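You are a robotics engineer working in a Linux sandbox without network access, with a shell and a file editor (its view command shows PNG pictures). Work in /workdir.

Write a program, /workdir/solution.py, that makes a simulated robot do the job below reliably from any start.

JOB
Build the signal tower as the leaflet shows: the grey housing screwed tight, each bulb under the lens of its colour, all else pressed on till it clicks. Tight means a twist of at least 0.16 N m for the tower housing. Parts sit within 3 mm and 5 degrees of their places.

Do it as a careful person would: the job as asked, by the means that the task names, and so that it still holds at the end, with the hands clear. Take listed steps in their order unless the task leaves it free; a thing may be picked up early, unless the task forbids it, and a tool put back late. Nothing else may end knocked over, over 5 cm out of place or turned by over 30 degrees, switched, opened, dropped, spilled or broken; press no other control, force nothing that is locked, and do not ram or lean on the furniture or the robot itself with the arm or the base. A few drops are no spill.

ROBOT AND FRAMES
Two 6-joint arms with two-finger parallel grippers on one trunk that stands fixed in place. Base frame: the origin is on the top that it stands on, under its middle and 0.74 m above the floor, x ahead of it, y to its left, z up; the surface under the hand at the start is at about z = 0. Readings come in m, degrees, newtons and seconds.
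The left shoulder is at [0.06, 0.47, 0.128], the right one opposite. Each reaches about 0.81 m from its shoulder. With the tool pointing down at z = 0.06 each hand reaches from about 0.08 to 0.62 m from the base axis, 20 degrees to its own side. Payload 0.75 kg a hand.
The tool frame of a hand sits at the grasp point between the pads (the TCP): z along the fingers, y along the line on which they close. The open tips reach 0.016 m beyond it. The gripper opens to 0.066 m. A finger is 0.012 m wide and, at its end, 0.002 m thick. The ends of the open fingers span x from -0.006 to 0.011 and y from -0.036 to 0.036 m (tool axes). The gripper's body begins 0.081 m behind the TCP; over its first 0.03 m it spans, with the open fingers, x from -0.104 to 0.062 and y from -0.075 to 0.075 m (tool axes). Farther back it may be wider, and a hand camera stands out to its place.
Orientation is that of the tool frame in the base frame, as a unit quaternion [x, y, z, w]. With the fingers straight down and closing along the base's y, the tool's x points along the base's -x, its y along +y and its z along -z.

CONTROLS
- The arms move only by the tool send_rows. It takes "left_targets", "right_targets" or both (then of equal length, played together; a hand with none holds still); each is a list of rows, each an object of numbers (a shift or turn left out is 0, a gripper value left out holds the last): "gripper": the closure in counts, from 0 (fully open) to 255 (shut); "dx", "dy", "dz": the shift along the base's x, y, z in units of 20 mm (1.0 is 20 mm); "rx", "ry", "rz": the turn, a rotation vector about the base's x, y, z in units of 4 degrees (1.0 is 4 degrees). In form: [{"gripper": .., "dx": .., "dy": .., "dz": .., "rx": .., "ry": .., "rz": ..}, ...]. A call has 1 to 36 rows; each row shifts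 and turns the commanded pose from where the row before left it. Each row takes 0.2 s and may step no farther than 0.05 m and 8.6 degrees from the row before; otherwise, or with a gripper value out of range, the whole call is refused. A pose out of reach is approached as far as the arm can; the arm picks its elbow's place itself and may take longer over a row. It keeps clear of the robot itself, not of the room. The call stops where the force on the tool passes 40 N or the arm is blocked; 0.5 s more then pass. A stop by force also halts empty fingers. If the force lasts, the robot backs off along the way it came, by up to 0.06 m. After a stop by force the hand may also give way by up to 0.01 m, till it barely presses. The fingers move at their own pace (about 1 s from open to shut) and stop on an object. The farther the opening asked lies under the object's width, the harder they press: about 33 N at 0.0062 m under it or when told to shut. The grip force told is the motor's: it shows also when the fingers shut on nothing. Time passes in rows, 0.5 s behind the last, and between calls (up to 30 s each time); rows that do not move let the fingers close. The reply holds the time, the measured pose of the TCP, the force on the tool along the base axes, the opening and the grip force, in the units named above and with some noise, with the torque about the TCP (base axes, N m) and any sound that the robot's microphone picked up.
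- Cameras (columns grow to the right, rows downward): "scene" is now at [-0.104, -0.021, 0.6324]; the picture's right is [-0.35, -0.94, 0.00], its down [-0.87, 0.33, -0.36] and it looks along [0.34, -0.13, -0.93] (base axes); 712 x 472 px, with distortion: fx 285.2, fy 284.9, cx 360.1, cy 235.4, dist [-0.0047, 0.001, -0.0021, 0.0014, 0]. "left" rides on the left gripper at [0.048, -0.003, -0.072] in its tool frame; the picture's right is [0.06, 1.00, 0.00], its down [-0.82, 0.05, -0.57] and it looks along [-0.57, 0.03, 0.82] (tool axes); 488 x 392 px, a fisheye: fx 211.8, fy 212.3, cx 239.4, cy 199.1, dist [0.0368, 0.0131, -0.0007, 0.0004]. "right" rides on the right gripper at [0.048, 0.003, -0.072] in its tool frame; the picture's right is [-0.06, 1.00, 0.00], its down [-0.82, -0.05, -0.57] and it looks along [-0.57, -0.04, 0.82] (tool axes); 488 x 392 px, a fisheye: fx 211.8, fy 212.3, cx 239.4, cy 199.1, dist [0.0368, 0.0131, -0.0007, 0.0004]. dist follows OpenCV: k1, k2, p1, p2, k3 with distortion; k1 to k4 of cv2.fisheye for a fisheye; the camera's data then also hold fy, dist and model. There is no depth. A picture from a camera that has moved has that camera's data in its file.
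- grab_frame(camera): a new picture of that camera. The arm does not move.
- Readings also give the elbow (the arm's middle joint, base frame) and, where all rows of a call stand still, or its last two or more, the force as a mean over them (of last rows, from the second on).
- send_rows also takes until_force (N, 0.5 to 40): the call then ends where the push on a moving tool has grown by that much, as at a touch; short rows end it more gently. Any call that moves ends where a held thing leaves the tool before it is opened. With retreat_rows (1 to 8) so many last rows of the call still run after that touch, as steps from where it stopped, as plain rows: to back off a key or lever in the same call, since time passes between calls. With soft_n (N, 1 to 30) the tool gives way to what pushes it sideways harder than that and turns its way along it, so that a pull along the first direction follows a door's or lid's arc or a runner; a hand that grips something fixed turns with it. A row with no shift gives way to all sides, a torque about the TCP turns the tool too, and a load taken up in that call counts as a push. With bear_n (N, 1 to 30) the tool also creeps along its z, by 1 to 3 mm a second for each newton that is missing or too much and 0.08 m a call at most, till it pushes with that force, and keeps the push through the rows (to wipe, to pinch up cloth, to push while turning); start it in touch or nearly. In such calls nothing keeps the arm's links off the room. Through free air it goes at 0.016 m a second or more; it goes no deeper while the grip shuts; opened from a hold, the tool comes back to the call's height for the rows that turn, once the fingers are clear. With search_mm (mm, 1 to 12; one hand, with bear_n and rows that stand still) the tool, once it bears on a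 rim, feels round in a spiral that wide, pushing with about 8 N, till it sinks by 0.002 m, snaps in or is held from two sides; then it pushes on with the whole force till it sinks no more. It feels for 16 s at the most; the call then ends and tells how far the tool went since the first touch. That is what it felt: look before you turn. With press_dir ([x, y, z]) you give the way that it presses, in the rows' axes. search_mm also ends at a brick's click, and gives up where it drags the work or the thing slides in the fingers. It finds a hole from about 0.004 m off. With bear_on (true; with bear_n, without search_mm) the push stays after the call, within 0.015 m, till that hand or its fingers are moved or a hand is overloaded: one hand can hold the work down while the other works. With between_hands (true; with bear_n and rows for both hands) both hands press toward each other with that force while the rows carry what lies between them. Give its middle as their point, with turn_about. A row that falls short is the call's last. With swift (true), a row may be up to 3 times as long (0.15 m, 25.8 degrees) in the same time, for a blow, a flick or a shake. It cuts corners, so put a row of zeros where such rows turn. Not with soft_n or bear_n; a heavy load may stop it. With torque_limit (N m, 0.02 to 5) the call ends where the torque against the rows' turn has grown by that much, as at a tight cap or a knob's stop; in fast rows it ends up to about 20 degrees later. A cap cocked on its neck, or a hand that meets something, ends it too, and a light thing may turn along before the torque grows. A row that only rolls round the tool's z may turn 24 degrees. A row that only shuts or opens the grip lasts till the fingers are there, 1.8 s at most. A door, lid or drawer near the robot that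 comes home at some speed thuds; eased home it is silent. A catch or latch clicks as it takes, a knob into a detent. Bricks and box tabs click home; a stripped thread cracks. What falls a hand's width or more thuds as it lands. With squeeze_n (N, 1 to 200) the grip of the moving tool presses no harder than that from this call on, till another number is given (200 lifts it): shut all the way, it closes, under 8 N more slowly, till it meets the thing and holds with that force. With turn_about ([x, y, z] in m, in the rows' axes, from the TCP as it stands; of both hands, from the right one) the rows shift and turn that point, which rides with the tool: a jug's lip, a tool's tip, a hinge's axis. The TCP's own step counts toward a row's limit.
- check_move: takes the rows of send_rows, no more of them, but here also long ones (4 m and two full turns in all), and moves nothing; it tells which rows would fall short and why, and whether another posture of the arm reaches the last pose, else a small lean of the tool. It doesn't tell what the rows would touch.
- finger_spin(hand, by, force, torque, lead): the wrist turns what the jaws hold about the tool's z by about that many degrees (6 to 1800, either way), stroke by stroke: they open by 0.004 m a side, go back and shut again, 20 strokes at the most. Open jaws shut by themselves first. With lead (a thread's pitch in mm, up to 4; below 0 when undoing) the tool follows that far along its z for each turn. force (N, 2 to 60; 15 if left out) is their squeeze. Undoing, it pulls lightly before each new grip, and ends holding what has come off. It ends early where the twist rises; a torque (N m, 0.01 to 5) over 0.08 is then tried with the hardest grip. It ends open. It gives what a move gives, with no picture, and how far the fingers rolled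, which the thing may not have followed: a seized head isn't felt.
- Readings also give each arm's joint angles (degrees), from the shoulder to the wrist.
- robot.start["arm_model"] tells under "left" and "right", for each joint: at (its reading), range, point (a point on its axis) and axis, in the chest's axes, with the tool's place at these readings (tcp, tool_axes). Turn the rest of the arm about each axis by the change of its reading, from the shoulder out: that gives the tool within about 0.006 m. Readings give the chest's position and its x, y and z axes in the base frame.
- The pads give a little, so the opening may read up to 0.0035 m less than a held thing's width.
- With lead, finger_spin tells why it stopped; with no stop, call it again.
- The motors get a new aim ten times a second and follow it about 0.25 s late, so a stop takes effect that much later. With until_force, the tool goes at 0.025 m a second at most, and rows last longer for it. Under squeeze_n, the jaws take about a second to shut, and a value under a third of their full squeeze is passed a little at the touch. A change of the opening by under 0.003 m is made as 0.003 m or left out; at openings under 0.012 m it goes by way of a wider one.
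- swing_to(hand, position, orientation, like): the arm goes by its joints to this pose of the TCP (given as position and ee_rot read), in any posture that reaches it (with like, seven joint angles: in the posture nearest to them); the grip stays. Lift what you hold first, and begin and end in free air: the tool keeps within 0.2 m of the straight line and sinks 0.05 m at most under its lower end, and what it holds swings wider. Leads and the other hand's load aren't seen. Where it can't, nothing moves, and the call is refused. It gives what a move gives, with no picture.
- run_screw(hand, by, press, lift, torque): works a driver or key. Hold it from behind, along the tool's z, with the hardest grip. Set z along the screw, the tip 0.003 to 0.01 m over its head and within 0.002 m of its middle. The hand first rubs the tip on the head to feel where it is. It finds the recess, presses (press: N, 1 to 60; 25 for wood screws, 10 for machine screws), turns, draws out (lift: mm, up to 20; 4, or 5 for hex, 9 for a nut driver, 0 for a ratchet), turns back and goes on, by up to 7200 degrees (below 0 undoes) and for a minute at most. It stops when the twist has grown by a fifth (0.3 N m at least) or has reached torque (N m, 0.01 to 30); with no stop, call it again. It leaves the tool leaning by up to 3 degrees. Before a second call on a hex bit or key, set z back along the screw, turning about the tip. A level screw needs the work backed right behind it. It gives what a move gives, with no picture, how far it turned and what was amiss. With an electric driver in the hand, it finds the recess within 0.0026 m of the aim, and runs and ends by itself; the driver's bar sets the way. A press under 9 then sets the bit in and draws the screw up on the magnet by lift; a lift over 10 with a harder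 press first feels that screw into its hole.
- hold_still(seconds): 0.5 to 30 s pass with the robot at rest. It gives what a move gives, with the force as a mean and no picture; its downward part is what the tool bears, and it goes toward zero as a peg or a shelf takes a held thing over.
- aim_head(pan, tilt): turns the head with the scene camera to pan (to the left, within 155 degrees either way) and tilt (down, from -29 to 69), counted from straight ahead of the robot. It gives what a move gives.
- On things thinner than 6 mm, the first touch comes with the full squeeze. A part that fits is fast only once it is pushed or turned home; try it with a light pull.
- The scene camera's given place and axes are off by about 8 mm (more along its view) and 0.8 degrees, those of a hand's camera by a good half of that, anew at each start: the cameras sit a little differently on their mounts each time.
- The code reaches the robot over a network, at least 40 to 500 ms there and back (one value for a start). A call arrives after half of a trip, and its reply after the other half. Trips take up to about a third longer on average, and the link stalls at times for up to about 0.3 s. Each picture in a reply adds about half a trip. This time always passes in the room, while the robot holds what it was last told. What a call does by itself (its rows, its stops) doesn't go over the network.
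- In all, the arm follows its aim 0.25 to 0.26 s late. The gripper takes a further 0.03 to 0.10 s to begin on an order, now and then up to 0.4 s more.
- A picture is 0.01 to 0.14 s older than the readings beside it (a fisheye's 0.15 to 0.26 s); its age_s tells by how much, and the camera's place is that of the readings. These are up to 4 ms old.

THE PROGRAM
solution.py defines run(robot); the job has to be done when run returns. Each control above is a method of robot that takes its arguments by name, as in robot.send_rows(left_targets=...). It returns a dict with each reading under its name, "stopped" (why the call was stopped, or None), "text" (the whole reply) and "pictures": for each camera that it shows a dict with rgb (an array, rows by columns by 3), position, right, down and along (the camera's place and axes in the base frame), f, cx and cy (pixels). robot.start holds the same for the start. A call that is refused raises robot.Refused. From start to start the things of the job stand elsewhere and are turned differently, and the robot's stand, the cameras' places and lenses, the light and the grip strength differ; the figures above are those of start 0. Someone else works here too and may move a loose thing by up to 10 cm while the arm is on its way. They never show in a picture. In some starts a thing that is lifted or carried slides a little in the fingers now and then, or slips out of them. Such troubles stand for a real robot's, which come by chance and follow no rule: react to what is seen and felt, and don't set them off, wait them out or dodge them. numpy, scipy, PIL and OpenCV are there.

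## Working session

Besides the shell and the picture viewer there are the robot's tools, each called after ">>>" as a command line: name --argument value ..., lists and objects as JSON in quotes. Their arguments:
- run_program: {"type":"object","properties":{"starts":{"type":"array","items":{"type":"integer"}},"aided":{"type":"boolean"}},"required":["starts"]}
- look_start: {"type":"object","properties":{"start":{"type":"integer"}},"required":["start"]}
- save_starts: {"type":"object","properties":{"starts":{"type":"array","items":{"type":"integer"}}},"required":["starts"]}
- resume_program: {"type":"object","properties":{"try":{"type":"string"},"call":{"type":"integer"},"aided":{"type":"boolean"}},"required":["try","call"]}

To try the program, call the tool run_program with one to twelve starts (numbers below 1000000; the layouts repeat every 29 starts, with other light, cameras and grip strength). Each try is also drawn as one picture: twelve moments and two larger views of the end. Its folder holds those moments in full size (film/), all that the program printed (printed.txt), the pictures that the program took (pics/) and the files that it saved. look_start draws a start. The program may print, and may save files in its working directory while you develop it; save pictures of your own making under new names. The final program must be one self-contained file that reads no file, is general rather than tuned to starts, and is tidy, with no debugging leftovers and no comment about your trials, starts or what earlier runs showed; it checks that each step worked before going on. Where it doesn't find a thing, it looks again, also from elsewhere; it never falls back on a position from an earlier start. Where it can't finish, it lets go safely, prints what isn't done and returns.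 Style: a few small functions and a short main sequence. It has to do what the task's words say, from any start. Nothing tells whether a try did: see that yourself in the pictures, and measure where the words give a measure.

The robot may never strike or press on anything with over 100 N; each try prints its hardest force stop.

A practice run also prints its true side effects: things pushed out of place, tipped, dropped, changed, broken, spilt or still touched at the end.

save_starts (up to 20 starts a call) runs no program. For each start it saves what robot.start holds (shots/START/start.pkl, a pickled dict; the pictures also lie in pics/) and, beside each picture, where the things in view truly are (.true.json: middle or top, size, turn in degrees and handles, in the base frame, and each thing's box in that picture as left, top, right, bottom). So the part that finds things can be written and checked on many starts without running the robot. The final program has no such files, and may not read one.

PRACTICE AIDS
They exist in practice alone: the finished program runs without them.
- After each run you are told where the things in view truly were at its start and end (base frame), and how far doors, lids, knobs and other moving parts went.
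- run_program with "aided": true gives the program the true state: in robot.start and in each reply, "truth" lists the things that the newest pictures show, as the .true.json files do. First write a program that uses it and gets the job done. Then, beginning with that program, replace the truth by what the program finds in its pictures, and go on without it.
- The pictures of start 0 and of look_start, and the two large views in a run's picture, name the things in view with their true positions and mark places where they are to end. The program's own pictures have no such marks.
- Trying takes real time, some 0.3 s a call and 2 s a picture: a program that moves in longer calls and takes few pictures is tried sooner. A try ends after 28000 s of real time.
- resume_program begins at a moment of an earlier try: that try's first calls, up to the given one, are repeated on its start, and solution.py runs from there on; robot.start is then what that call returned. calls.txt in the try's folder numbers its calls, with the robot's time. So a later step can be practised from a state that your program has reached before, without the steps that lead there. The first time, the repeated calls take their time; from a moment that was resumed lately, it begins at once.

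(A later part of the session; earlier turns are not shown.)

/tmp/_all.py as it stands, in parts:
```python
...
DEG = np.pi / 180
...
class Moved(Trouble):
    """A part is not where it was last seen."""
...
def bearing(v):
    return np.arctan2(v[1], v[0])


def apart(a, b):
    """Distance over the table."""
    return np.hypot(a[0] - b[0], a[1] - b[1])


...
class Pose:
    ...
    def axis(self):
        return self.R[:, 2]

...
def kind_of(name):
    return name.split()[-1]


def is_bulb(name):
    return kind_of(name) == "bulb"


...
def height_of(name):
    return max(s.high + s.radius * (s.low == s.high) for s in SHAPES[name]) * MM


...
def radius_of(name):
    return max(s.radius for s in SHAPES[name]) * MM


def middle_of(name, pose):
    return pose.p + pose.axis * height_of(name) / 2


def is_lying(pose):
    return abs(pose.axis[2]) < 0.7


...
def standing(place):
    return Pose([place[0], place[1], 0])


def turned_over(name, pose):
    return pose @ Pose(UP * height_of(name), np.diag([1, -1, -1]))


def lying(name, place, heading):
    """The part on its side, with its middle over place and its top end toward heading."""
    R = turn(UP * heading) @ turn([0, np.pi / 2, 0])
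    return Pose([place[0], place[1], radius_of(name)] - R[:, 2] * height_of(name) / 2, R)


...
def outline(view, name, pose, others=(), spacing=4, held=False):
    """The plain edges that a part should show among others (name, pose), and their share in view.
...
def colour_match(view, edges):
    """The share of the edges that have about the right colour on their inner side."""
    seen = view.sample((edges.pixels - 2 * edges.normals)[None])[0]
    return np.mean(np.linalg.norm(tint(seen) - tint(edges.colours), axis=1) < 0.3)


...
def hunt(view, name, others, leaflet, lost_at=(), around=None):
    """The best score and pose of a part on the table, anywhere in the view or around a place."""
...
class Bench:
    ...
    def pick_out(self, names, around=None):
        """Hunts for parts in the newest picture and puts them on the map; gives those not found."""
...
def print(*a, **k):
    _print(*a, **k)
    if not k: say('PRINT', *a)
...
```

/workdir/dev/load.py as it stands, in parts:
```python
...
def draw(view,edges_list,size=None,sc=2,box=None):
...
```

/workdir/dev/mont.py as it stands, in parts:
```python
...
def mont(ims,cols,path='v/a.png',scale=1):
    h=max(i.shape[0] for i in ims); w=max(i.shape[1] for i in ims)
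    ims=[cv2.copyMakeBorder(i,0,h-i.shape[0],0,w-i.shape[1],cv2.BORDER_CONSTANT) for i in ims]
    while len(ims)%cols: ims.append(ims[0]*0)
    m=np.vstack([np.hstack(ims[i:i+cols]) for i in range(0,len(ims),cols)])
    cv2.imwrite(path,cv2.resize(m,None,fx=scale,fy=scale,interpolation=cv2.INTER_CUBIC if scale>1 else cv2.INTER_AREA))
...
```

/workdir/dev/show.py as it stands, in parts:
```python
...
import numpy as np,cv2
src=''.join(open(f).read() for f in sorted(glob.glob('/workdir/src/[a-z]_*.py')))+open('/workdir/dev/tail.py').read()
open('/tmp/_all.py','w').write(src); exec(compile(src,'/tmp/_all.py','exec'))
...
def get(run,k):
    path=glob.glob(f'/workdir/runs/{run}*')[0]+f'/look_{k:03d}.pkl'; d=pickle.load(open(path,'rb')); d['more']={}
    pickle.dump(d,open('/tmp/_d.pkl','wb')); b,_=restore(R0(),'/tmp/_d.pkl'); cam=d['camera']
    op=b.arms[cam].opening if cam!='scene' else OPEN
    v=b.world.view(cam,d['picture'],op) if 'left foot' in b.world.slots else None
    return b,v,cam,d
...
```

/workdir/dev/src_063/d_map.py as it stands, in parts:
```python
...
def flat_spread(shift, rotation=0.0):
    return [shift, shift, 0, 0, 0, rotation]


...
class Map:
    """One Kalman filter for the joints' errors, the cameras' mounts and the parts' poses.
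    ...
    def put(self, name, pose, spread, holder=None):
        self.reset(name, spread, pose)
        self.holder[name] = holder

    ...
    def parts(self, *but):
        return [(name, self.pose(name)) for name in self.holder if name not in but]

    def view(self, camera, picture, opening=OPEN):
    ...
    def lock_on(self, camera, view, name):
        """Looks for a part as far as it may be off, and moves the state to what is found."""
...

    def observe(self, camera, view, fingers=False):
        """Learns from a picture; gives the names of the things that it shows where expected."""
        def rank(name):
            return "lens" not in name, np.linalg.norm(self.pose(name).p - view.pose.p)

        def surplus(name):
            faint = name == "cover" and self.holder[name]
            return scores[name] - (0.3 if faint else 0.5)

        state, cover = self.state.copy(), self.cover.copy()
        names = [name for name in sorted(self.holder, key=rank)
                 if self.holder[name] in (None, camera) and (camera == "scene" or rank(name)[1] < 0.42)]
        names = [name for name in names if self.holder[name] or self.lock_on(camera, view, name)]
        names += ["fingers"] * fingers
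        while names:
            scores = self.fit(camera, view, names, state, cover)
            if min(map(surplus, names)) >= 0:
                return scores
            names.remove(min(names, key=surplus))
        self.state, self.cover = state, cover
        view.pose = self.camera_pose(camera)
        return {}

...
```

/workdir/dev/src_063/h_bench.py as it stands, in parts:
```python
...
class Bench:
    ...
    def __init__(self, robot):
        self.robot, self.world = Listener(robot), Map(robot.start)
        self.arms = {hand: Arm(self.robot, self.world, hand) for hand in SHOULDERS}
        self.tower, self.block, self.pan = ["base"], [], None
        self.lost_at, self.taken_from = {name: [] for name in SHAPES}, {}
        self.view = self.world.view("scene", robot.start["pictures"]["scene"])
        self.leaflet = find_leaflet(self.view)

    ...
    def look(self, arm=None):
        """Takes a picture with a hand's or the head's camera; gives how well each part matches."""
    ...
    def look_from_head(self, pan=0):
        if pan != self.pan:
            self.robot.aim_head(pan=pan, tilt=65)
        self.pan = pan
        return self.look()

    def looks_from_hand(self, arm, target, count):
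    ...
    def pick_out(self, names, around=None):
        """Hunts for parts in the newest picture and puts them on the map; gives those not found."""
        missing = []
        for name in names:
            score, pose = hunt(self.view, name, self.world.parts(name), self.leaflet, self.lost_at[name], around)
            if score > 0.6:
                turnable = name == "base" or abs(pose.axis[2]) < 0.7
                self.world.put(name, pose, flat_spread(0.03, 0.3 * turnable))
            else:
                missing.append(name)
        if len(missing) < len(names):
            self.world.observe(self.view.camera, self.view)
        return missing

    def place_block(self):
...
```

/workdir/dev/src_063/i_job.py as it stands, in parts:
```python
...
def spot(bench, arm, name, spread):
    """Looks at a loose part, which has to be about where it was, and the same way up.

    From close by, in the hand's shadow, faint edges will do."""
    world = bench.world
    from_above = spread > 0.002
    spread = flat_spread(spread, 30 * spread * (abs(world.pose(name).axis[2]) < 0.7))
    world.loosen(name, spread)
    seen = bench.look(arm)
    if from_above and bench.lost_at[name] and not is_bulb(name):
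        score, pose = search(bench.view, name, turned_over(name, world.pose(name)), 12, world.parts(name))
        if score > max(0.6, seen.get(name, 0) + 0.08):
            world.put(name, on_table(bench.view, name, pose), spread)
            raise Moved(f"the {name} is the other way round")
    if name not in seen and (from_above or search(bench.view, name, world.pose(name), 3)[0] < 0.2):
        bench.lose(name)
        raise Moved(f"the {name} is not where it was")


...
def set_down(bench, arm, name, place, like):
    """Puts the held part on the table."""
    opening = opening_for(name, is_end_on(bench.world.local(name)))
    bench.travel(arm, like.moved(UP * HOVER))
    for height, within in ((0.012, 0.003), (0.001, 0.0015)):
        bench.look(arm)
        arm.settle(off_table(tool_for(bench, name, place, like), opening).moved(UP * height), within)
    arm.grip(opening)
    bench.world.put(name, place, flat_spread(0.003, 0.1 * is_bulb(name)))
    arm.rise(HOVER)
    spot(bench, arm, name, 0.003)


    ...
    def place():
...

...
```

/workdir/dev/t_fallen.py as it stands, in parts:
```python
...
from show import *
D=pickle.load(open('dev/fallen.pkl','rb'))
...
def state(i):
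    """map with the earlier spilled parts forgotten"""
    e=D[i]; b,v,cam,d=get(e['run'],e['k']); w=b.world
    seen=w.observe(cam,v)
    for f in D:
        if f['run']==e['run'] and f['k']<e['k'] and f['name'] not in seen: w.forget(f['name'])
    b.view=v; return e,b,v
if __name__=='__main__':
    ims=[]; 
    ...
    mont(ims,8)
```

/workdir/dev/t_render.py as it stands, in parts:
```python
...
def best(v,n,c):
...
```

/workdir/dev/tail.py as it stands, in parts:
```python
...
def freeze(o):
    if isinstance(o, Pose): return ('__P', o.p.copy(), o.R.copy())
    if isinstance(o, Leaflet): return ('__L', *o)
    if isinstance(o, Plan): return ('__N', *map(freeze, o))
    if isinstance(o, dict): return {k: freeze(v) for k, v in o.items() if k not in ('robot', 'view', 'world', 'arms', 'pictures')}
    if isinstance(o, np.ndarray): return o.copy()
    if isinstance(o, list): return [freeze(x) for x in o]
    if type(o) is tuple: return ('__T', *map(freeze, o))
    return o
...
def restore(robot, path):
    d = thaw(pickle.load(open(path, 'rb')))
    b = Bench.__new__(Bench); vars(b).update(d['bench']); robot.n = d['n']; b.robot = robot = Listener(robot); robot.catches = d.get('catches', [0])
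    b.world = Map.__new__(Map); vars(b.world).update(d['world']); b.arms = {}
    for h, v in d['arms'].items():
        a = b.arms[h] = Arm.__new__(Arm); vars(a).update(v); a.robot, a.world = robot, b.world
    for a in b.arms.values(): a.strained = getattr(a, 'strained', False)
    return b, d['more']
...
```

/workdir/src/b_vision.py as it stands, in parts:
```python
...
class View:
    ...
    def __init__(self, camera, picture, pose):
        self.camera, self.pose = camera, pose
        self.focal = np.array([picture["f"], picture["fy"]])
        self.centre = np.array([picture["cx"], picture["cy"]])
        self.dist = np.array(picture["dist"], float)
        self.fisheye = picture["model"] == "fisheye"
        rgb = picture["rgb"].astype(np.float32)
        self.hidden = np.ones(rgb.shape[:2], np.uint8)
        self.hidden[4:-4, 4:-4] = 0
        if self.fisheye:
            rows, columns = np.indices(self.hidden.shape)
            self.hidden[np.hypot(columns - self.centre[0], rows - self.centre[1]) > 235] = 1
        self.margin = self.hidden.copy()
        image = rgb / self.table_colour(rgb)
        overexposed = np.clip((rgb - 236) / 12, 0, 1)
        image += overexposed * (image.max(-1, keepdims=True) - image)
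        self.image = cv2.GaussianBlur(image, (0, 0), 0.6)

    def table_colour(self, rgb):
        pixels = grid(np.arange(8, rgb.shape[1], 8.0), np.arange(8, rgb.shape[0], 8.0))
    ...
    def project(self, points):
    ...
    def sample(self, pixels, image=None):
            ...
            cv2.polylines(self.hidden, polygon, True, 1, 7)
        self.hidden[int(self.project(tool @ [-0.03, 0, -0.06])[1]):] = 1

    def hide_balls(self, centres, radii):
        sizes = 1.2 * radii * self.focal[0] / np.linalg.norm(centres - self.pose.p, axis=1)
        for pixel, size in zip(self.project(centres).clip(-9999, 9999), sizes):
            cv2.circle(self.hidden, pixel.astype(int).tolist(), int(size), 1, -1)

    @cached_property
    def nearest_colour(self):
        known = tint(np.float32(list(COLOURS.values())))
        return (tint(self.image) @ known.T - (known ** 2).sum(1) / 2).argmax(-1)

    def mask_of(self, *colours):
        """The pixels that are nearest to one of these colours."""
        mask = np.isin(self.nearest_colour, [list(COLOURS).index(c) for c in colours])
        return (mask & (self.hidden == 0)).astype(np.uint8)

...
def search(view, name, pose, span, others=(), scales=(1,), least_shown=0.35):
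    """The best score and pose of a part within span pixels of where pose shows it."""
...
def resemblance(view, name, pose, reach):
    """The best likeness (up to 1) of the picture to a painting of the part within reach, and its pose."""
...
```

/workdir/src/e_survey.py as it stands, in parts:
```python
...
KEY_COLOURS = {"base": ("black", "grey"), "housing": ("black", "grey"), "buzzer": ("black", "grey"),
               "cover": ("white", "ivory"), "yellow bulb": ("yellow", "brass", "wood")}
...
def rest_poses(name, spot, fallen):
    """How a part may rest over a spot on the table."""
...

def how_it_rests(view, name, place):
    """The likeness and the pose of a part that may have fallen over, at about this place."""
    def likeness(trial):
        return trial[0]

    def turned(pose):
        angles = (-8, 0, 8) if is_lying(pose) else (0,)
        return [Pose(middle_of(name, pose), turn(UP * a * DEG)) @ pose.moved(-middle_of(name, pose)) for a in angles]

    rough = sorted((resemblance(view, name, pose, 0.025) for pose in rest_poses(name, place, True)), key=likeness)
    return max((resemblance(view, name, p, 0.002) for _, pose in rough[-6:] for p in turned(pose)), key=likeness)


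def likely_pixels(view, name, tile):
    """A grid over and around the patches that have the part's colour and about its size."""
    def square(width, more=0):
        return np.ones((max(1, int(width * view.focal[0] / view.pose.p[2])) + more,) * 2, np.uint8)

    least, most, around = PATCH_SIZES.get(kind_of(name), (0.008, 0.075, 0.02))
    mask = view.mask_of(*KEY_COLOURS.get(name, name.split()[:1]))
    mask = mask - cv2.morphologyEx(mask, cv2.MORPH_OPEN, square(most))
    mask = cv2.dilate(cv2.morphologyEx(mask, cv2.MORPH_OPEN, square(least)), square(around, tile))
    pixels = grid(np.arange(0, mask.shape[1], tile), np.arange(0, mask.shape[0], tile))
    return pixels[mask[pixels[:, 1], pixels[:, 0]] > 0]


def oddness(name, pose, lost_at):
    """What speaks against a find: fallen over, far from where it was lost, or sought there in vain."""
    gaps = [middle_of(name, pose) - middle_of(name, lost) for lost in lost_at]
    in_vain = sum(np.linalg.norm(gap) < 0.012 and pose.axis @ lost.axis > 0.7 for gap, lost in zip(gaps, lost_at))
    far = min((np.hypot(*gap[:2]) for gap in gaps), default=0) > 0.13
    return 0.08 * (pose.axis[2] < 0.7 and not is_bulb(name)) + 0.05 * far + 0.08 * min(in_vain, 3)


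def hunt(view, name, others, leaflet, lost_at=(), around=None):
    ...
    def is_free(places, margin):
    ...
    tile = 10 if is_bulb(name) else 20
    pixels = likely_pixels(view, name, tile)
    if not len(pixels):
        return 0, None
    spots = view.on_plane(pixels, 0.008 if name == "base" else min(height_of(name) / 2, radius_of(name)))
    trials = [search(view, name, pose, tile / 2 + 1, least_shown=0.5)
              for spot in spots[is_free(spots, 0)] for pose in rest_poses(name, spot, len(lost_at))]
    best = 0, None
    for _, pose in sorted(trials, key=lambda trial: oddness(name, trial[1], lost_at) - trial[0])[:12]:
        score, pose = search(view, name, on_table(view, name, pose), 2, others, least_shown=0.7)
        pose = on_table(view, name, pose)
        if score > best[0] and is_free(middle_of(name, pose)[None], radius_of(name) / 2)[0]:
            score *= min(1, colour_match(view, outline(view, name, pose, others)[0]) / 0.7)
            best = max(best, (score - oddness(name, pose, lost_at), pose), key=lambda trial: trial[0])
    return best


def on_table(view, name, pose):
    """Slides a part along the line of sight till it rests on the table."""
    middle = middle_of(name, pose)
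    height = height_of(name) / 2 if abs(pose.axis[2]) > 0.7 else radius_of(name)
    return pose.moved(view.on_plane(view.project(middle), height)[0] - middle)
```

View /workdir/v/a.png

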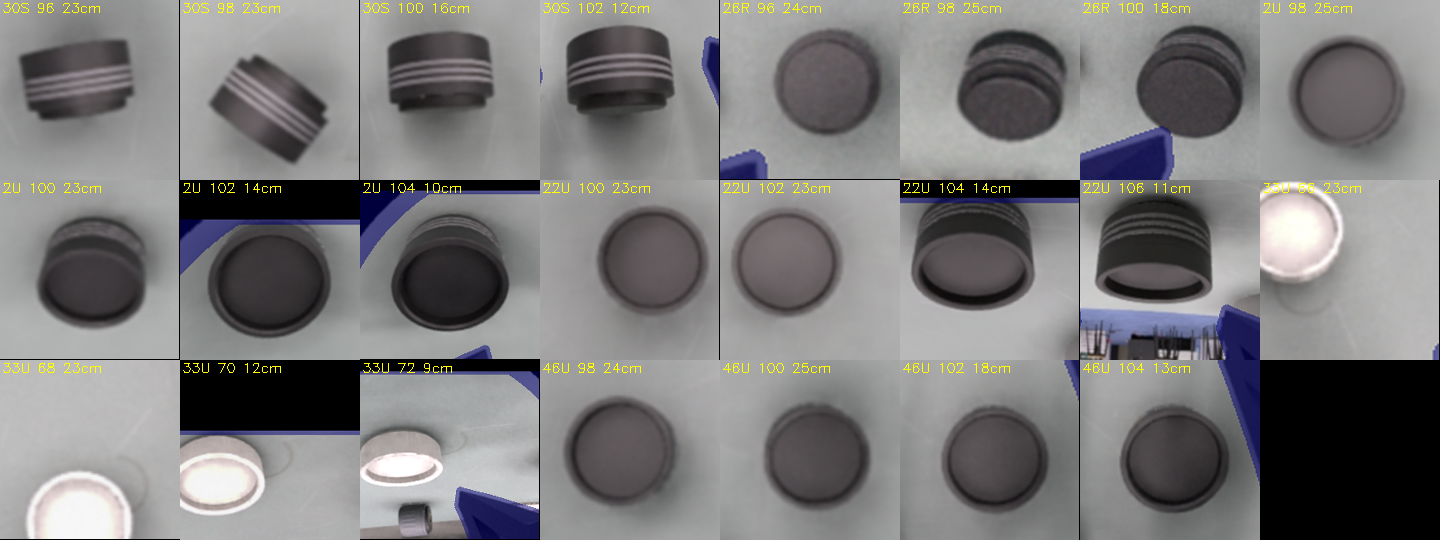

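```bash
cd /workdir && cat > dev/sub.py <<'E'
def sub(p,*pairs):
    s=open(p).read()
    for a,b in pairs:
        assert s.count(a)==1,(p,a,s.count(a)); s=s.replace(a,b)
    open(p,'w').write(s)
E
python3 - <<'E'
import sys; sys.path.insert(0,'dev'); from sub import sub
s=open('src/e_survey.py').read()
a=s.index('def how_it_rests'); b=s.index('def likely_pixels')
s=s[:a]+'''def how_it_rests(view, name, guess):
    """The pose of a part that may have fallen over, at about the place of the guess."""
    def near(pose):
        headings = bearing(pose.axis) + np.array([-8, 0, 8]) * DEG
        return [lying(name, middle_of(name, pose), a) for a in headings] if is_lying(pose) else [pose]

    def merit(trial):
        likeness, pose = trial
        return likeness + 0.4 * search(view, name, pose, 2)[0] + 0.02 * (pose.axis @ guess.axis > 0.8)

    rough = [resemblance(view, name, pose, 0.025) for pose in rest_poses(name, middle_of(name, guess), True)]
    rough.sort(key=lambda trial: -trial[0])
    return max((resemblance(view, name, close, 0.002) for _, pose in rough[:6] for close in near(pose)), key=merit)[1]


'''+s[b:]
open('src/e_survey.py','w').write(s)
sub('src/e_survey.py',
('''    mask = view.mask_of(*KEY_COLOURS.get(name, name.split()[:1]))
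''','''    mask = view.mask_of(*KEY_COLOURS.get(name, name.split()[:1])) | (view.news > 0.5) * (name == "housing")
'''),
('''def oddness(name, pose, lost_at):
    """What speaks against a find: fallen over, far from where it was lost, or sought there in vain."""
''','''def oddness(view, name, pose, lost_at):
    """What speaks against a find: fallen over, far from where it was lost, or sought there in vain.

    It speaks for it that the place has changed its looks."""
'''),
('''    return 0.08 * (pose.axis[2] < 0.7 and not is_bulb(name)) + 0.05 * far + 0.08 * min(in_vain, 3)
''','''    new = view.sample(view.project(middle_of(name, pose))[None, None], view.news)[0, 0]
    return 0.05 * (pose.axis[2] < 0.7 and not is_bulb(name)) + 0.05 * far + 0.1 * min(in_vain, 5) - 0.25 * new
'''),
('''key=lambda trial: oddness(name, trial[1], lost_at) - trial[0])[:12]:
        score, pose = search(view, name, on_table(view, name, pose), 2, others, least_shown=0.7)
''','''key=lambda trial: oddness(view, name, trial[1], lost_at) - trial[0])[:12]:
        pose = on_table(view, name, pose)
        if lost_at and not is_bulb(name):
            pose = how_it_rests(view, name, pose)
        score, pose = search(view, name, pose, 2, others, least_shown=0.7)
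'''),
('''        if score > best[0] and is_free(''','''        if score > 0.3 and is_free('''),
('(score - oddness(name, pose, lost_at), pose)','(score - oddness(view, name, pose, lost_at), pose)'),
('height_of(name) / 2 if abs(pose.axis[2]) > 0.7 else radius_of(name)','radius_of(name) if is_lying(pose) else height_of(name) / 2'))
sub('src/b_vision.py',
('''        self.image = cv2.GaussianBlur(image, (0, 0), 0.6)
''','''        self.image = cv2.GaussianBlur(image, (0, 0), 0.6)
        self.news = np.zeros(self.hidden.shape, np.float32)
'''),
('''    @cached_property
''','''    def compare_with(self, earlier):
        """Marks what has changed since an earlier picture from the same place."""
        change = np.linalg.norm(cv2.GaussianBlur(self.image - earlier.image, (0, 0), 1), axis=-1)
        self.news = cv2.GaussianBlur(np.float32((change > 0.15) & (self.hidden + earlier.hidden == 0)), (0, 0), 2)

    @cached_property
'''))
sub('src/d_map.py',
('''    def observe(self, camera, view, fingers=False):
        """Learns from a picture; gives the names of the things that it shows where expected."""
''','''    def observe(self, camera, view, fingers=False, just_found=()):
        """Learns from a picture; gives the names of the things that it shows where expected."""
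'''),
('''        names = [name for name in names if self.holder[name] or self.lock_on(camera, view, name)]
''','''        names = [name for name in names
                 if self.holder[name] or name in just_found or self.lock_on(camera, view, name)]
'''))
sub('src/h_bench.py',
('''        self.tower, self.block, self.pan = ["base"], [], None
''','''        self.tower, self.block, self.pan, self.first_views = ["base"], [], None, {}
'''),
('''        self.pan = pan
        return self.look()
''','''        self.pan, seen = pan, self.look()
        self.view.compare_with(self.first_views.setdefault(pan, self.view))
        return seen
'''),
('''        missing = []
        for name in names:
''','''        found = []
        for name in names:
'''),
('''                turnable = name == "base" or abs(pose.axis[2]) < 0.7
                self.world.put(name, pose, flat_spread(0.03, 0.3 * turnable))
            else:
                missing.append(name)
        if len(missing) < len(names):
            self.world.observe(self.view.camera, self.view)
        return missing
''','''                self.world.put(name, pose, flat_spread(0.03, 0.3 * (name == "base" or is_lying(pose))))
                found.append(name)
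        if found:
            self.world.observe(self.view.camera, self.view, just_found=found)
        return [name for name in names if name not in found]
'''))
sub('src/i_job.py',
('30 * spread * (abs(world.pose(name).axis[2]) < 0.7))','30 * spread * is_lying(world.pose(name)))'),
('''        score, pose = search(bench.view, name, turned_over(name, world.pose(name)), 12, world.parts(name))
        if score > max(0.6, seen.get(name, 0) + 0.08):
            world.put(name, on_table(bench.view, name, pose), spread)
            raise Moved(f"the {name} is the other way round")
''','''        pose = how_it_rests(bench.view, name, world.pose(name))
        if pose.axis @ world.pose(name).axis < 0.8 and search(bench.view, name, pose, 2)[0] > 0.5:
            world.put(name, pose, flat_spread(0.003, 0.1 * is_lying(pose)))
            raise Moved(f"the {name} lies another way round")
'''),
('flat_spread(0.003, 0.1 * is_bulb(name))','flat_spread(0.003, 0.1 * is_lying(place))'))
sub('dev/tail.py',("('robot', 'view', 'world', 'arms', 'pictures')","('robot', 'view', 'world', 'arms', 'pictures', 'first_views')"),
("    b.world = Map.__new__(Map);","    b.first_views = {}; b.world = Map.__new__(Map);"))
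sub('dev/t_fallen.py',("    b.view=v; return e,b,v","    v.compare_with(get(e['run'],min(f['prev'] for f in D if f['run']==e['run']))[1]); b.view=v; return e,b,v"))
E
python3 dev/t_fallen.py
```

```text
(no output)
```

View /workdir/v/a.png

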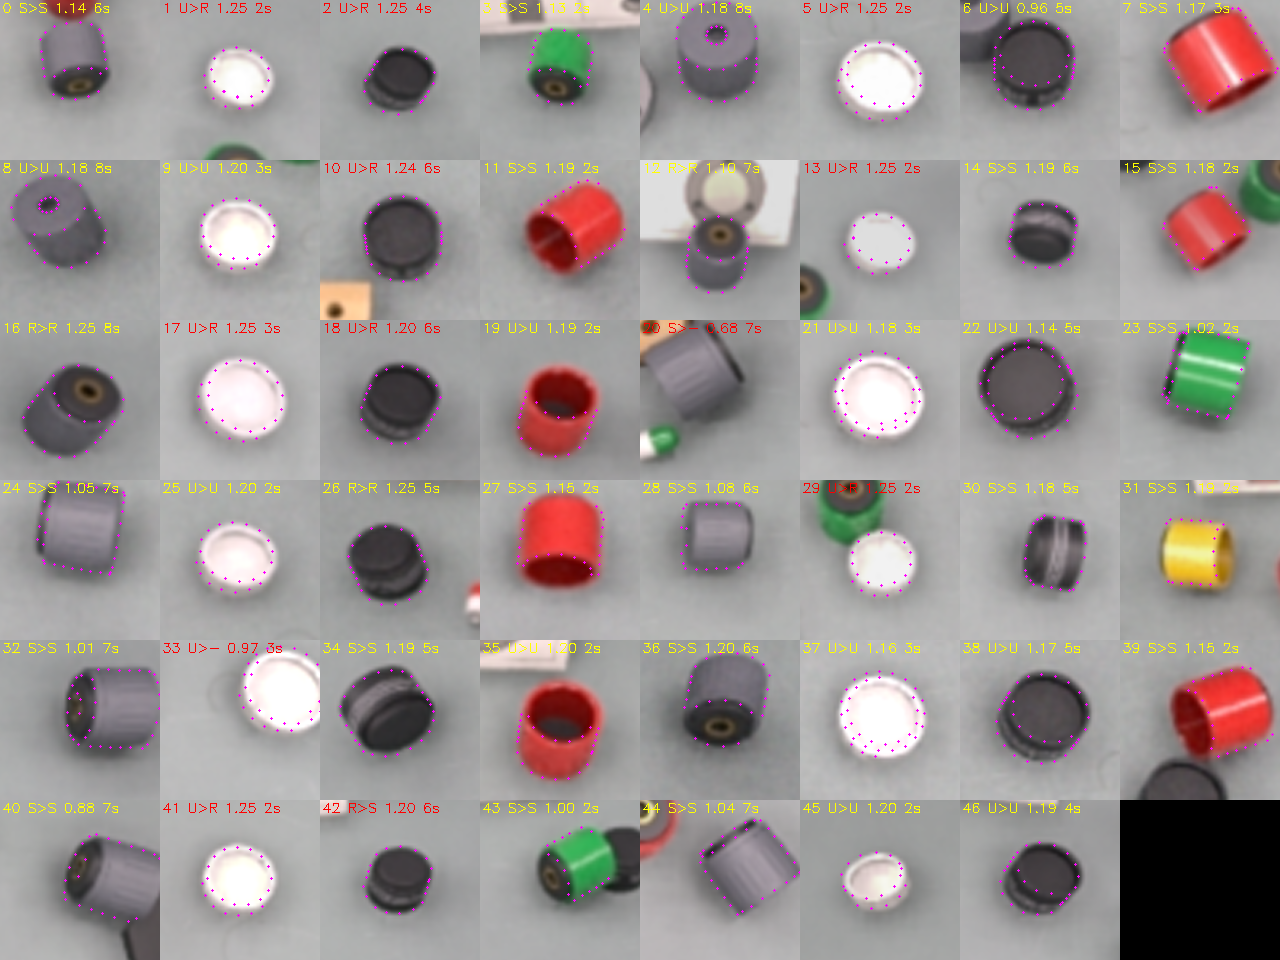

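```bash
cd /workdir && cat > dev/q.py <<'E'
import sys; sys.path.insert(0,'/workdir/dev')
from t_fallen import *
e,b,v=state(20); w=b.world; n=e['name']; print(e['place'],[(k,p.p[:2]) for k,p in w.parts(n) if apart(p.p,e['place'])<.1])
sc,p=hunt(v,n,w.parts(n),b.leaflet,b.lost_at[n]); print(sc,p.p,p.axis)
q=how_it_rests(v,n,standing(e['place'])); print(middle_of(n,q),q.axis,search(v,n,q,2,w.parts(n),least_shown=.7)[0],search(v,n,q,2)[0],outline(v,n,q,w.parts(n))[1],colour_match(v,outline(v,n,q,w.parts(n))[0]),oddness(v,n,q,b.lost_at[n]))
u=v.project(middle_of(n,q)); u2=v.project(middle_of(n,p))
mont([draw(v,[outline(v,n,q,w.parts(n))[0]],sc=5,box=(u[0]-45,u[1]-45,u[0]+45,u[1]+45)),draw(v,[outline(v,n,p,w.parts(n))[0]],sc=5,box=(u2[0]-45,u2[1]-45,u2[0]+45,u2[1]+45))],2)
E
python3 dev/q.py; ls runs | grep 063; grep -n "PRINT\|LOOK scene\|PLAN" runs/063_start2164/out.txt | cut -c1-170 | head -20; grep -n "PRINT\|LOOK scene\|PLAN" runs/063_start2142/out.txt | cut -c1-170 | head -12
```

```text
[0.24 0.21 0.02] [('green bulb', array([0.21, 0.27]))]
0.6806654388413276 [ 0.2  -0.6   0.03] [0.99 0.14 0.  ]
[0.26 0.23 0.03] [ 0.67 -0.74  0.  ] 0.5563817663214182 0.5563817663214182 0.9666666666666667 1.0 -0.06683071851730346
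063_start2142
063_start2143
063_start2144
063_start2145
063_start2151
063_start2158
063_start2159
063_start2160
063_start2161
063_start2162
063_start2163
063_start2164
5:  #4 LOOK scene 0.0s
33:  #22 LOOK scene 0.1s yl:1.00 hou:1.00 rb:0.95 gb:0.98
34:PLAN housing at [405.9 168.6  -0. ] left 0 cost 0.3 None 0.0s
55:PRINT Mishap: stopped in row 6 (left hand): the held thing left the tool; the commanded pose is now the measured one.
60:  #37 LOOK scene 0.1s gl:0.99 yl:0.98 rl:0.97 yb:0.99 bas:1.00 buz:1.00 cov:0.97 rb:0.94 gb:0.97
61:  #39 LOOK scene 0.1s gl:0.98 yl:1.00 rl:0.99 yb:0.99 bas:0.99 buz:1.00 cov:0.98 rb:0.97 gb:0.98
62:  #41 LOOK scene 0.2s gl:0.98 yl:0.99 rl:0.99 yb:0.99 bas:1.00 buz:1.00 cov:0.96 rb:0.96 gb:0.98
63:PLAN housing at [ 65.3 715.7  25. ] left -45 cost 2.6 [200. -60.   0.] 0.0s
67:PRINT Mishap: the housing is not where it was.
72:  #46 LOOK scene 0.1s gl:0.98 yl:0.99 rl:0.99 yb:0.99 bas:1.00 buz:1.00 cov:0.96 rb:0.96 gb:0.97
73:  #47 LOOK scene 0.1s gl:0.98 yl:0.99 rl:0.99 yb:0.99 bas:1.00 buz:1.00 cov:0.96 rb:0.96 hou:0.70[-0.9 -2.6  0. ]tilt 90.0/90.0 gb:0.97
74:PLAN housing at [451.  217.6  25. ] left -52 cost 5.6 [140. -80.   0.] 0.7s
78:PRINT Mishap: the housing is not where it was.
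83:  #52 LOOK scene 0.1s gl:0.98 yl:0.99 rl:0.99 yb:0.99 bas:1.00 buz:1.00 cov:0.97 rb:0.96 gb:0.97
84:  #54 LOOK scene 0.1s gl:0.97 yl:1.00 rl:0.99 yb:0.99 bas:0.99 buz:1.00 cov:0.97 rb:0.97 gb:0.97
85:  #56 LOOK scene 0.2s gl:0.98 yl:0.99 rl:0.99 yb:0.99 bas:1.00 buz:1.00 cov:0.98 rb:0.95 gb:0.99
86:PLAN housing at [ 85.2 613.9  25. ] left -58 cost 2.6 [180. -60.   0.] 0.0s
90:PRINT Mishap: the housing is not where it was.
95:  #61 LOOK scene 0.1s gl:0.98 yl:0.99 rl:0.99 yb:0.99 bas:1.00 buz:1.00 cov:0.97 rb:0.95 gb:0.99
96:  #63 LOOK scene 0.1s gl:0.99 yl:0.98 rl:0.99 yb:0.99 bas:1.00 buz:1.00 cov:1.00 rb:0.97 gb:0.98
5:  #4 LOOK scene 0.0s
33:  #22 LOOK scene 0.2s gl:0.88 rl:0.97 yl:0.99 bas:0.96 cov:1.00 rb:0.97 hou:1.00 gb:0.96 yb:1.00 buz:1.00
34:PLAN housing at [303.9 -68.8  -0. ] left -15 cost 1.7 [160. -60.   0.] 0.1s
40:PRINT Mishap: the housing is not where it was.
43:  #27 LOOK scene 0.1s gl:0.97 rl:0.99 yl:0.98 bas:0.97 cov:1.00 rb:0.97 gb:0.96 yb:1.00 buz:1.00
44:  #28 LOOK scene 0.2s rl:0.99 yl:0.98 bas:0.97 cov:1.00 rb:0.97 hou:0.99[56.3 81.  -0.5]tilt 0.0/0.0 gb:0.96 yb:1.00 buz:1.00
45:PLAN housing at [280.3  10.   -0. ] left 0 cost 2.8 None 0.0s
81:PRINT Mishap: the housing has come off the base.
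85:  #55 LOOK scene 0.1s yl:0.99 hou:0.92[-59.3 167.1  15.2]tilt 0.8/0.0 bas:0.93 cov:1.00 rb:0.96 gb:0.96 buz:1.00
86:PLAN housing at [164.7  96.5  15.6] left 0 cost 2.6 None 0.0s
130:PRINT Mishap: the housing has come off the base.
134:  #86 LOOK scene 0.1s yl:0.99 hou:0.93[-59.3 167.2  15.2]tilt 0.8/0.0 bas:0.94 cov:1.00 rb:0.96 gb:0.96 buz:1.00
```

View /workdir/v/a.png

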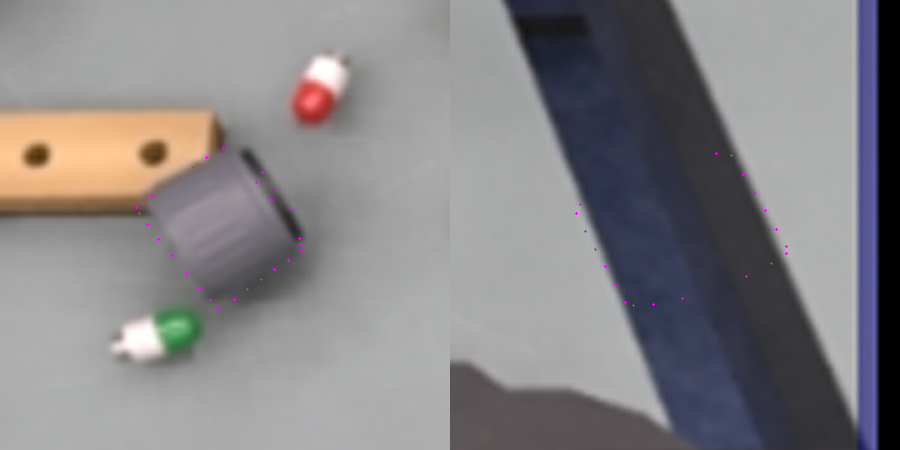

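```bash
cd /workdir && cat > dev/q.py <<'E'
import sys; sys.path.insert(0,'/workdir/dev')
from t_fallen import *
import show
from multiprocessing import Pool
def one(i):
    e,b,v=state(i); w=b.world; n=e['name']
    q=how_it_rests(v,n,standing(e['place'])); q=how_it_rests(v,n,q); t=(search(v,n,q,2,w.parts(n))[0],resemblance(v,n,q,.003)[0],oddness(v,n,q,b.lost_at[n]))
    sc,p=hunt(v,n,w.parts(n)+[(n,q)],b.leaflet,b.lost_at[n])
    f=(search(v,n,p,2,w.parts(n))[0],resemblance(v,n,p,.003)[0],oddness(v,n,p,b.lost_at[n]),sc) if p else ()
    return f"{i} {n[:3]} true {np.round(t,2)} false {np.round(f,2)} {np.round(p.p[:2],2) if p else ''}"
with Pool(4) as P: print(*P.map(one,[i for i in range(47) if 'lens' not in D[i]['name']]),sep='\n')
E
nproc; python3 dev/q.py
```

```text
2multiprocessing.pool.RemoteTraceback: 
"""
Traceback (most recent call last):
  File "/workdir/dev/q.py", line 6, in one
    e,b,v=state(i); w=b.world; n=e['name']
          ~~~~~^^^
  File "/workdir/dev/t_fallen.py", line 8, in state
    e=D[i]; b,v,cam,d=get(e['run'],e['k']); w=b.world
                      ~~~^^^^^^^^^^^^^^^^^
  File "/workdir/dev/show.py", line 9, in get
    pickle.dump(d,open('/tmp/_d.pkl','wb')); b,_=restore(R0(),'/tmp/_d.pkl'); cam=d['camera']
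                                                 ~~~~~~~^^^^^^^^^^^^^^^^^^^^
  File "/tmp/_all.py", line 2090, in restore
    d = thaw(pickle.load(open(path, 'rb')))
             ~~~~~~~~~~~^^^^^^^^^^^^^^^^^^
EOFError: Ran out of input
"""

The above exception was the direct cause of the following exception:

Traceback (most recent call last):
  File "/workdir/dev/q.py", line 11, in <module>
    with Pool(4) as P: print(*P.map(one,[i for i in range(47) if 'lens' not in D[i]['name']]),sep='\n')
                              ~~~~~^^^^^^^^^^^^^^^^^^^^^^^^^^^^^^^^^^^^^^^^^^^^^^^^^^^^^^^^^^
EOFError: Ran out of input
```

```bash
cd /workdir && sed -i "s#pickle.dump(d,open('/tmp/_d.pkl','wb')); b,_=restore(R0(),'/tmp/_d.pkl')#tmp=f'/tmp/_d{os.getpid()}.pkl'; pickle.dump(d,open(tmp,'wb')); b,_=restore(R0(),tmp); os.remove(tmp)#" dev/show.py && sed -i 's/Pool(4)/Pool(2)/' dev/q.py && python3 dev/q.py
```

```text
0 hou true [ 0.94  0.74 -0.2 ] false [] 
1 cov true [ 1.    0.86 -0.25] false [] 
2 buz true [ 1.    0.78 -0.25] false [] 
4 hou true [ 0.97  0.92 -0.2 ] false [] 
5 cov true [ 1.    0.77 -0.2 ] false [] 
6 buz true [ 0.75  0.76 -0.2 ] false [] 
8 hou true [ 0.98  0.91 -0.2 ] false [] 
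9 cov true [ 1.    0.75 -0.2 ] false [] 
10 buz true [ 0.99  0.81 -0.25] false [] 
12 hou true [ 0.85  0.79 -0.25] false [] 
13 cov true [ 1.    0.83 -0.25] false [] 
14 buz true [ 1.    0.84 -0.17] false [] 
16 hou true [ 1.    0.82 -0.25] false [] 
17 cov true [ 0.97  0.79 -0.25] false [] 
18 buz true [ 0.97  0.76 -0.25] false [] 
20 hou true [ 0.56  0.6  -0.07] false [0.78 0.29 0.1  0.68] [ 0.2 -0.6]
21 cov true [ 0.98  0.79 -0.2 ] false [] 
22 buz true [ 0.94  0.87 -0.2 ] false [] 
24 hou true [ 0.86  0.79 -0.2 ] false [] 
25 cov true [ 1.    0.76 -0.2 ] false [] 
26 buz true [ 1.    0.74 -0.25] false [] 
28 hou true [ 0.89  0.83 -0.2 ] false [] 
29 cov true [ 1.    0.87 -0.25] false [] 
30 buz true [ 0.99  0.79 -0.2 ] false [] 
32 hou true [ 0.79  0.77 -0.2 ] false [0.78 0.4  0.1  0.68] [ 0.24 -0.6 ]
33 cov true [0.99 0.78 0.03] false [0.79 0.51 0.1  0.68] [0.39 0.15]
34 buz true [ 1.    0.78 -0.2 ] false [] 
36 hou true [ 1.    0.89 -0.2 ] false [] 
37 cov true [ 1.    0.73 -0.25] false [] 
38 buz true [ 1.    0.8  -0.25] false [] 
40 hou true [ 0.73  0.55 -0.15] false [0.87 0.29 0.1  0.77] [ 0.16 -0.6 ]
41 cov true [ 1.    0.82 -0.25] false [0.62 0.57 0.1  0.52] [0.51 0.25]
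42 buz true [ 1.   0.8 -0.2] false [] 
44 hou true [ 0.89  0.79 -0.15] false [] 
45 cov true [ 1.    0.74 -0.2 ] false [] 
46 buz true [ 0.98  0.84 -0.2 ] false [] 
```

```bash
cd /workdir && python3 - <<'E'
import sys; sys.path.insert(0,'dev'); from sub import sub
sub('src/e_survey.py',
('''    """The pose of a part that may have fallen over, at about the place of the guess."""''','''    """The likeness and the pose of a part that may have fallen over, at about the place of the guess."""'''),
('''    return max((resemblance(view, name, close, 0.002) for _, pose in rough[:6] for close in near(pose)), key=merit)[1]''',
'''    return max((resemblance(view, name, close, 0.002) for _, pose in rough[:6] for close in near(pose)), key=merit)'''),
('''        pose = on_table(view, name, pose)
        if lost_at and not is_bulb(name):
            pose = how_it_rests(view, name, pose)
''','''        likeness, pose = 1, on_table(view, name, pose)
        if lost_at and not is_bulb(name):
            likeness, pose = how_it_rests(view, name, pose)
'''),
('''            best = max(best, (score - oddness(''','''            score *= min(1, likeness / (0.3 if kind_of(name) == "lens" else 0.6))
            best = max(best, (score - oddness('''))
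sub('src/i_job.py',('''        pose = how_it_rests(bench.view, name, world.pose(name))
''','''        pose = how_it_rests(bench.view, name, world.pose(name))[1]
'''))
E
cat > dev/q.py <<'E'
import sys; sys.path.insert(0,'/workdir/dev')
from t_fallen import *
ims=[]
for run,k,k0 in (('063_start2164',37,4),('063_start2164',46,4),('063_start2142',27,4)):
    b,v,cam,d=get(run,k); w=b.world; w.observe(cam,v); v.compare_with(get(run,k0)[1]); b.view=v; n='housing'
    sc,p=hunt(v,n,w.parts(n),b.leaflet,b.lost_at[n]); t=d['truth']['tower housing']
    print(run,sc,p and (middle_of(n,p),p.axis),t['centre'],t.get('tilt'),t['yaw'],'over line',(np.array(t['centre'][:2])-b.leaflet.middle)@b.leaflet.back)
    print(b.pick_out([n]), n in w.holder and middle_of(n,w.pose(n)))
    u=v.project(np.array(t['centre'])); ims.append(draw(v,[outline(v,n,w.pose(n))[0]] if n in w.holder else [],sc=4,box=(u[0]-45,u[1]-45,u[0]+45,u[1]+45)))
mont(ims,3)
E
python3 dev/q.py
```

```text
063_start2164 0.9237319905454462 (array([0.44, 0.2 , 0.03]), array([0.56, 0.83, 0.  ])) [0.44, 0.201, 0.025] 90 148.0 over line -0.035971814505185995
[] [0.44 0.2  0.03]
063_start2164 0.8514648300452301 (array([0.44, 0.2 , 0.03]), array([0.56, 0.83, 0.  ])) [0.44, 0.201, 0.025] 90 148.0 over line -0.035971814505185995
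[] [0.44 0.2  0.03]
063_start2142 1.208536256167207 (array([ 0.22, -0.07,  0.02]), array([0., 0., 1.])) [0.224, -0.071, 0.023] 0 74.0 over line -0.20061045586809173
[] [ 0.22 -0.07  0.02]
```

View /workdir/v/a.png

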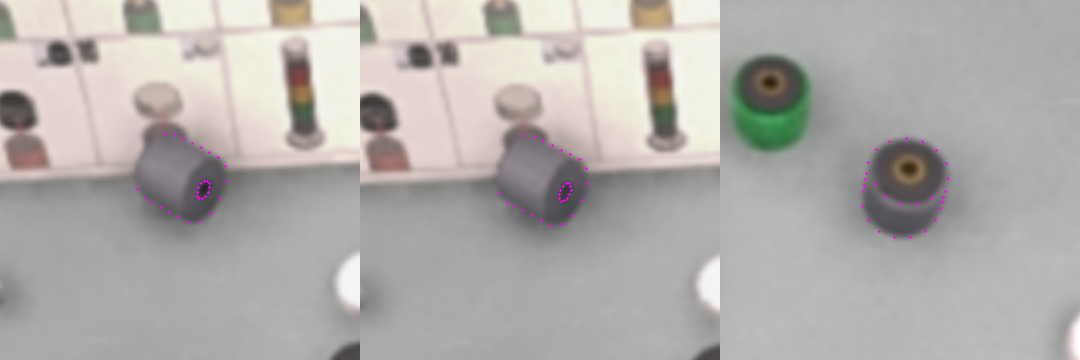

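```bash
cd /workdir && cat dev/t_moved.py; sed -n 60,91p src/c_kinematics.py
```

```text
# a loose part is put at a random place 5-10 cm off (or rolled against something): is there a grasp?
import sys; sys.path.insert(0,'dev'); from load import *
import numpy as np,time,os
g=load('[a-i]_*.py'); globals().update(g)
LAY=pickle.load(open('dev/layouts.pkl','rb'))
rng=np.random.default_rng(int(sys.argv[1])); N=int(sys.argv[2]); touch=len(sys.argv)>3
def balls(n,p):
    r=radius_of(n); h=height_of(n)
    return (p@np.array([[0,0,r*.6],[0,0,h/2],[0,0,h-r]]) if is_bulb(n) else (p@np.array([[0,0,0.01]]))),(np.array([.005,r,r]) if is_bulb(n) else np.array([r]))
def cases():
  while True:
    s=rng.integers(29); P,fixed=LAY[s]; P={n:Pose(*v) for n,v in P.items()}
    names=[n for n in SEATS if n in P]; n=rng.choice(names); tower=['base']
    for m in SEATS:
        if m==n: break
        P[m]=Pose([*P['base'].p[:2],SEATS[m]]); tower.append(m)
    a=rng.uniform(0,2*np.pi); d=rng.uniform(.05,.1); c=middle_of(n,P[n])+d*np.array([np.cos(a),np.sin(a),0])
    P[n]=lying(n,c,rng.uniform(0,2*np.pi)) if is_bulb(n) else standing(c)
    tags=['fixed']*len(fixed)+[a for a in P if a!=n]
    posts=np.array(fixed+[part_post(a,p) for a,p in P.items() if a!=n])
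    real=posts.copy(); real[tags.index('base'),2]=.04
    C,R=balls(n,P[n]); gaps=np.array([gap_to(q[None],C[None],R)[0] for q in real])
    if gaps.min()<0.001 or touch and gaps.min()>.008 or c[0]>0.5 or abs(c[1])>.55: continue
    k=gaps.argmin(); tag=tags[k]
    if tag=='fixed': tag='robot' if k<len(robot_posts()) else 'block' if posts[k,2]<.012 else 'leaflet'
    if tag in tower: tag='tower'
    yield s,n,P,fixed,tower,posts,tag,gaps.min()
if __name__=='__main__':
    from collections import Counter
    tot,bad=Counter(),Counter(); keep=[]
    for (s,n,P,fixed,tower,posts,tag,gap),_ in zip(cases(),range(N)):
        takes={h:grasps(h,n,P[n],posts,PARK,{}) for h in SHOULDERS}
        best=min([o.cost for h in takes for o in takes[h].values()],default=np.inf)
        key=('bulb' if is_bulb(n) else 'other'); tot[key]+=1
        if best>7:
            bad[key,kind_of(tag),'none' if best==np.inf else 'tight']+=1; keep.append((s,n,{a:(p.p,p.R) for a,p in P.items()},fixed,tower,tag,gap,best))
    print(tot); [print(k,v) for k,v in sorted(bad.items())]
    pickle.dump(keep,open(f'dev/stuck_{sys.argv[1]}.pkl','wb'))
    return np.minimum(angles - JOINT_LIMITS[0], JOINT_LIMITS[1] - angles).min(-1)


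def joint_lag(hand, angles):
    """How far each joint rests short of its aim for its weight, and by friction either way."""
    reach = apart(chain(hand, angles)[2][4], SHOULDERS[hand])
    return (np.array([0, 0.1 - 3.0 * reach, -0.35, 0, 0, 0]) * DEG,
            np.array([0.2, 0.3 + 2.05 * reach, 0.43, 0.25, 0.35, 0.3]) * DEG)


def tool_reading(reply, hand):
    return Pose(reply[hand + "_position"], Rotation.from_quat(reply[hand + "_ee_rot"]).as_matrix())


def arm_balls(hand, angles, opening=OPEN, load=()):
    """Centres (postures by balls by 3) and radii of balls that fill the arm and its load."""
    half = np.vstack([FINGER_BALLS + [0, opening / 2, 0, 0], HAND_BALLS])
    balls = np.vstack([half, half[half[:, 1] > 0] * [1, -1, 1, 1], *load])
    tool, _, places = chain(hand, np.atleast_2d(angles))
    centres = tool.p[:, None] + balls[:, :3] @ np.swapaxes(tool.R, -1, -2)
    forearm = places[:, [2]] + np.linspace(0, 0.8, 5)[:, None] * (places[:, [4]] - places[:, [2]])
    return np.concatenate([centres, forearm], 1), np.r_[balls[:, 3], np.full(5, 0.048)]


def gap_to(posts, centres, radii):
    """The least gap between balls and posts (x, y, radius, low, high), for each posture."""
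    x, y, z = np.moveaxis(centres[..., None].astype(np.float32), -2, 0)
    px, py, radius, low, high = posts.T.astype(np.float32)
    side = np.sqrt((x - px) ** 2 + (y - py) ** 2) - radius
    above = np.maximum(z - high, low - z)
    gap = np.sqrt(np.maximum(side, 0) ** 2 + np.maximum(above, 0) ** 2)
    return (gap.min(-1, initial=1) - radii).min(-1)
```

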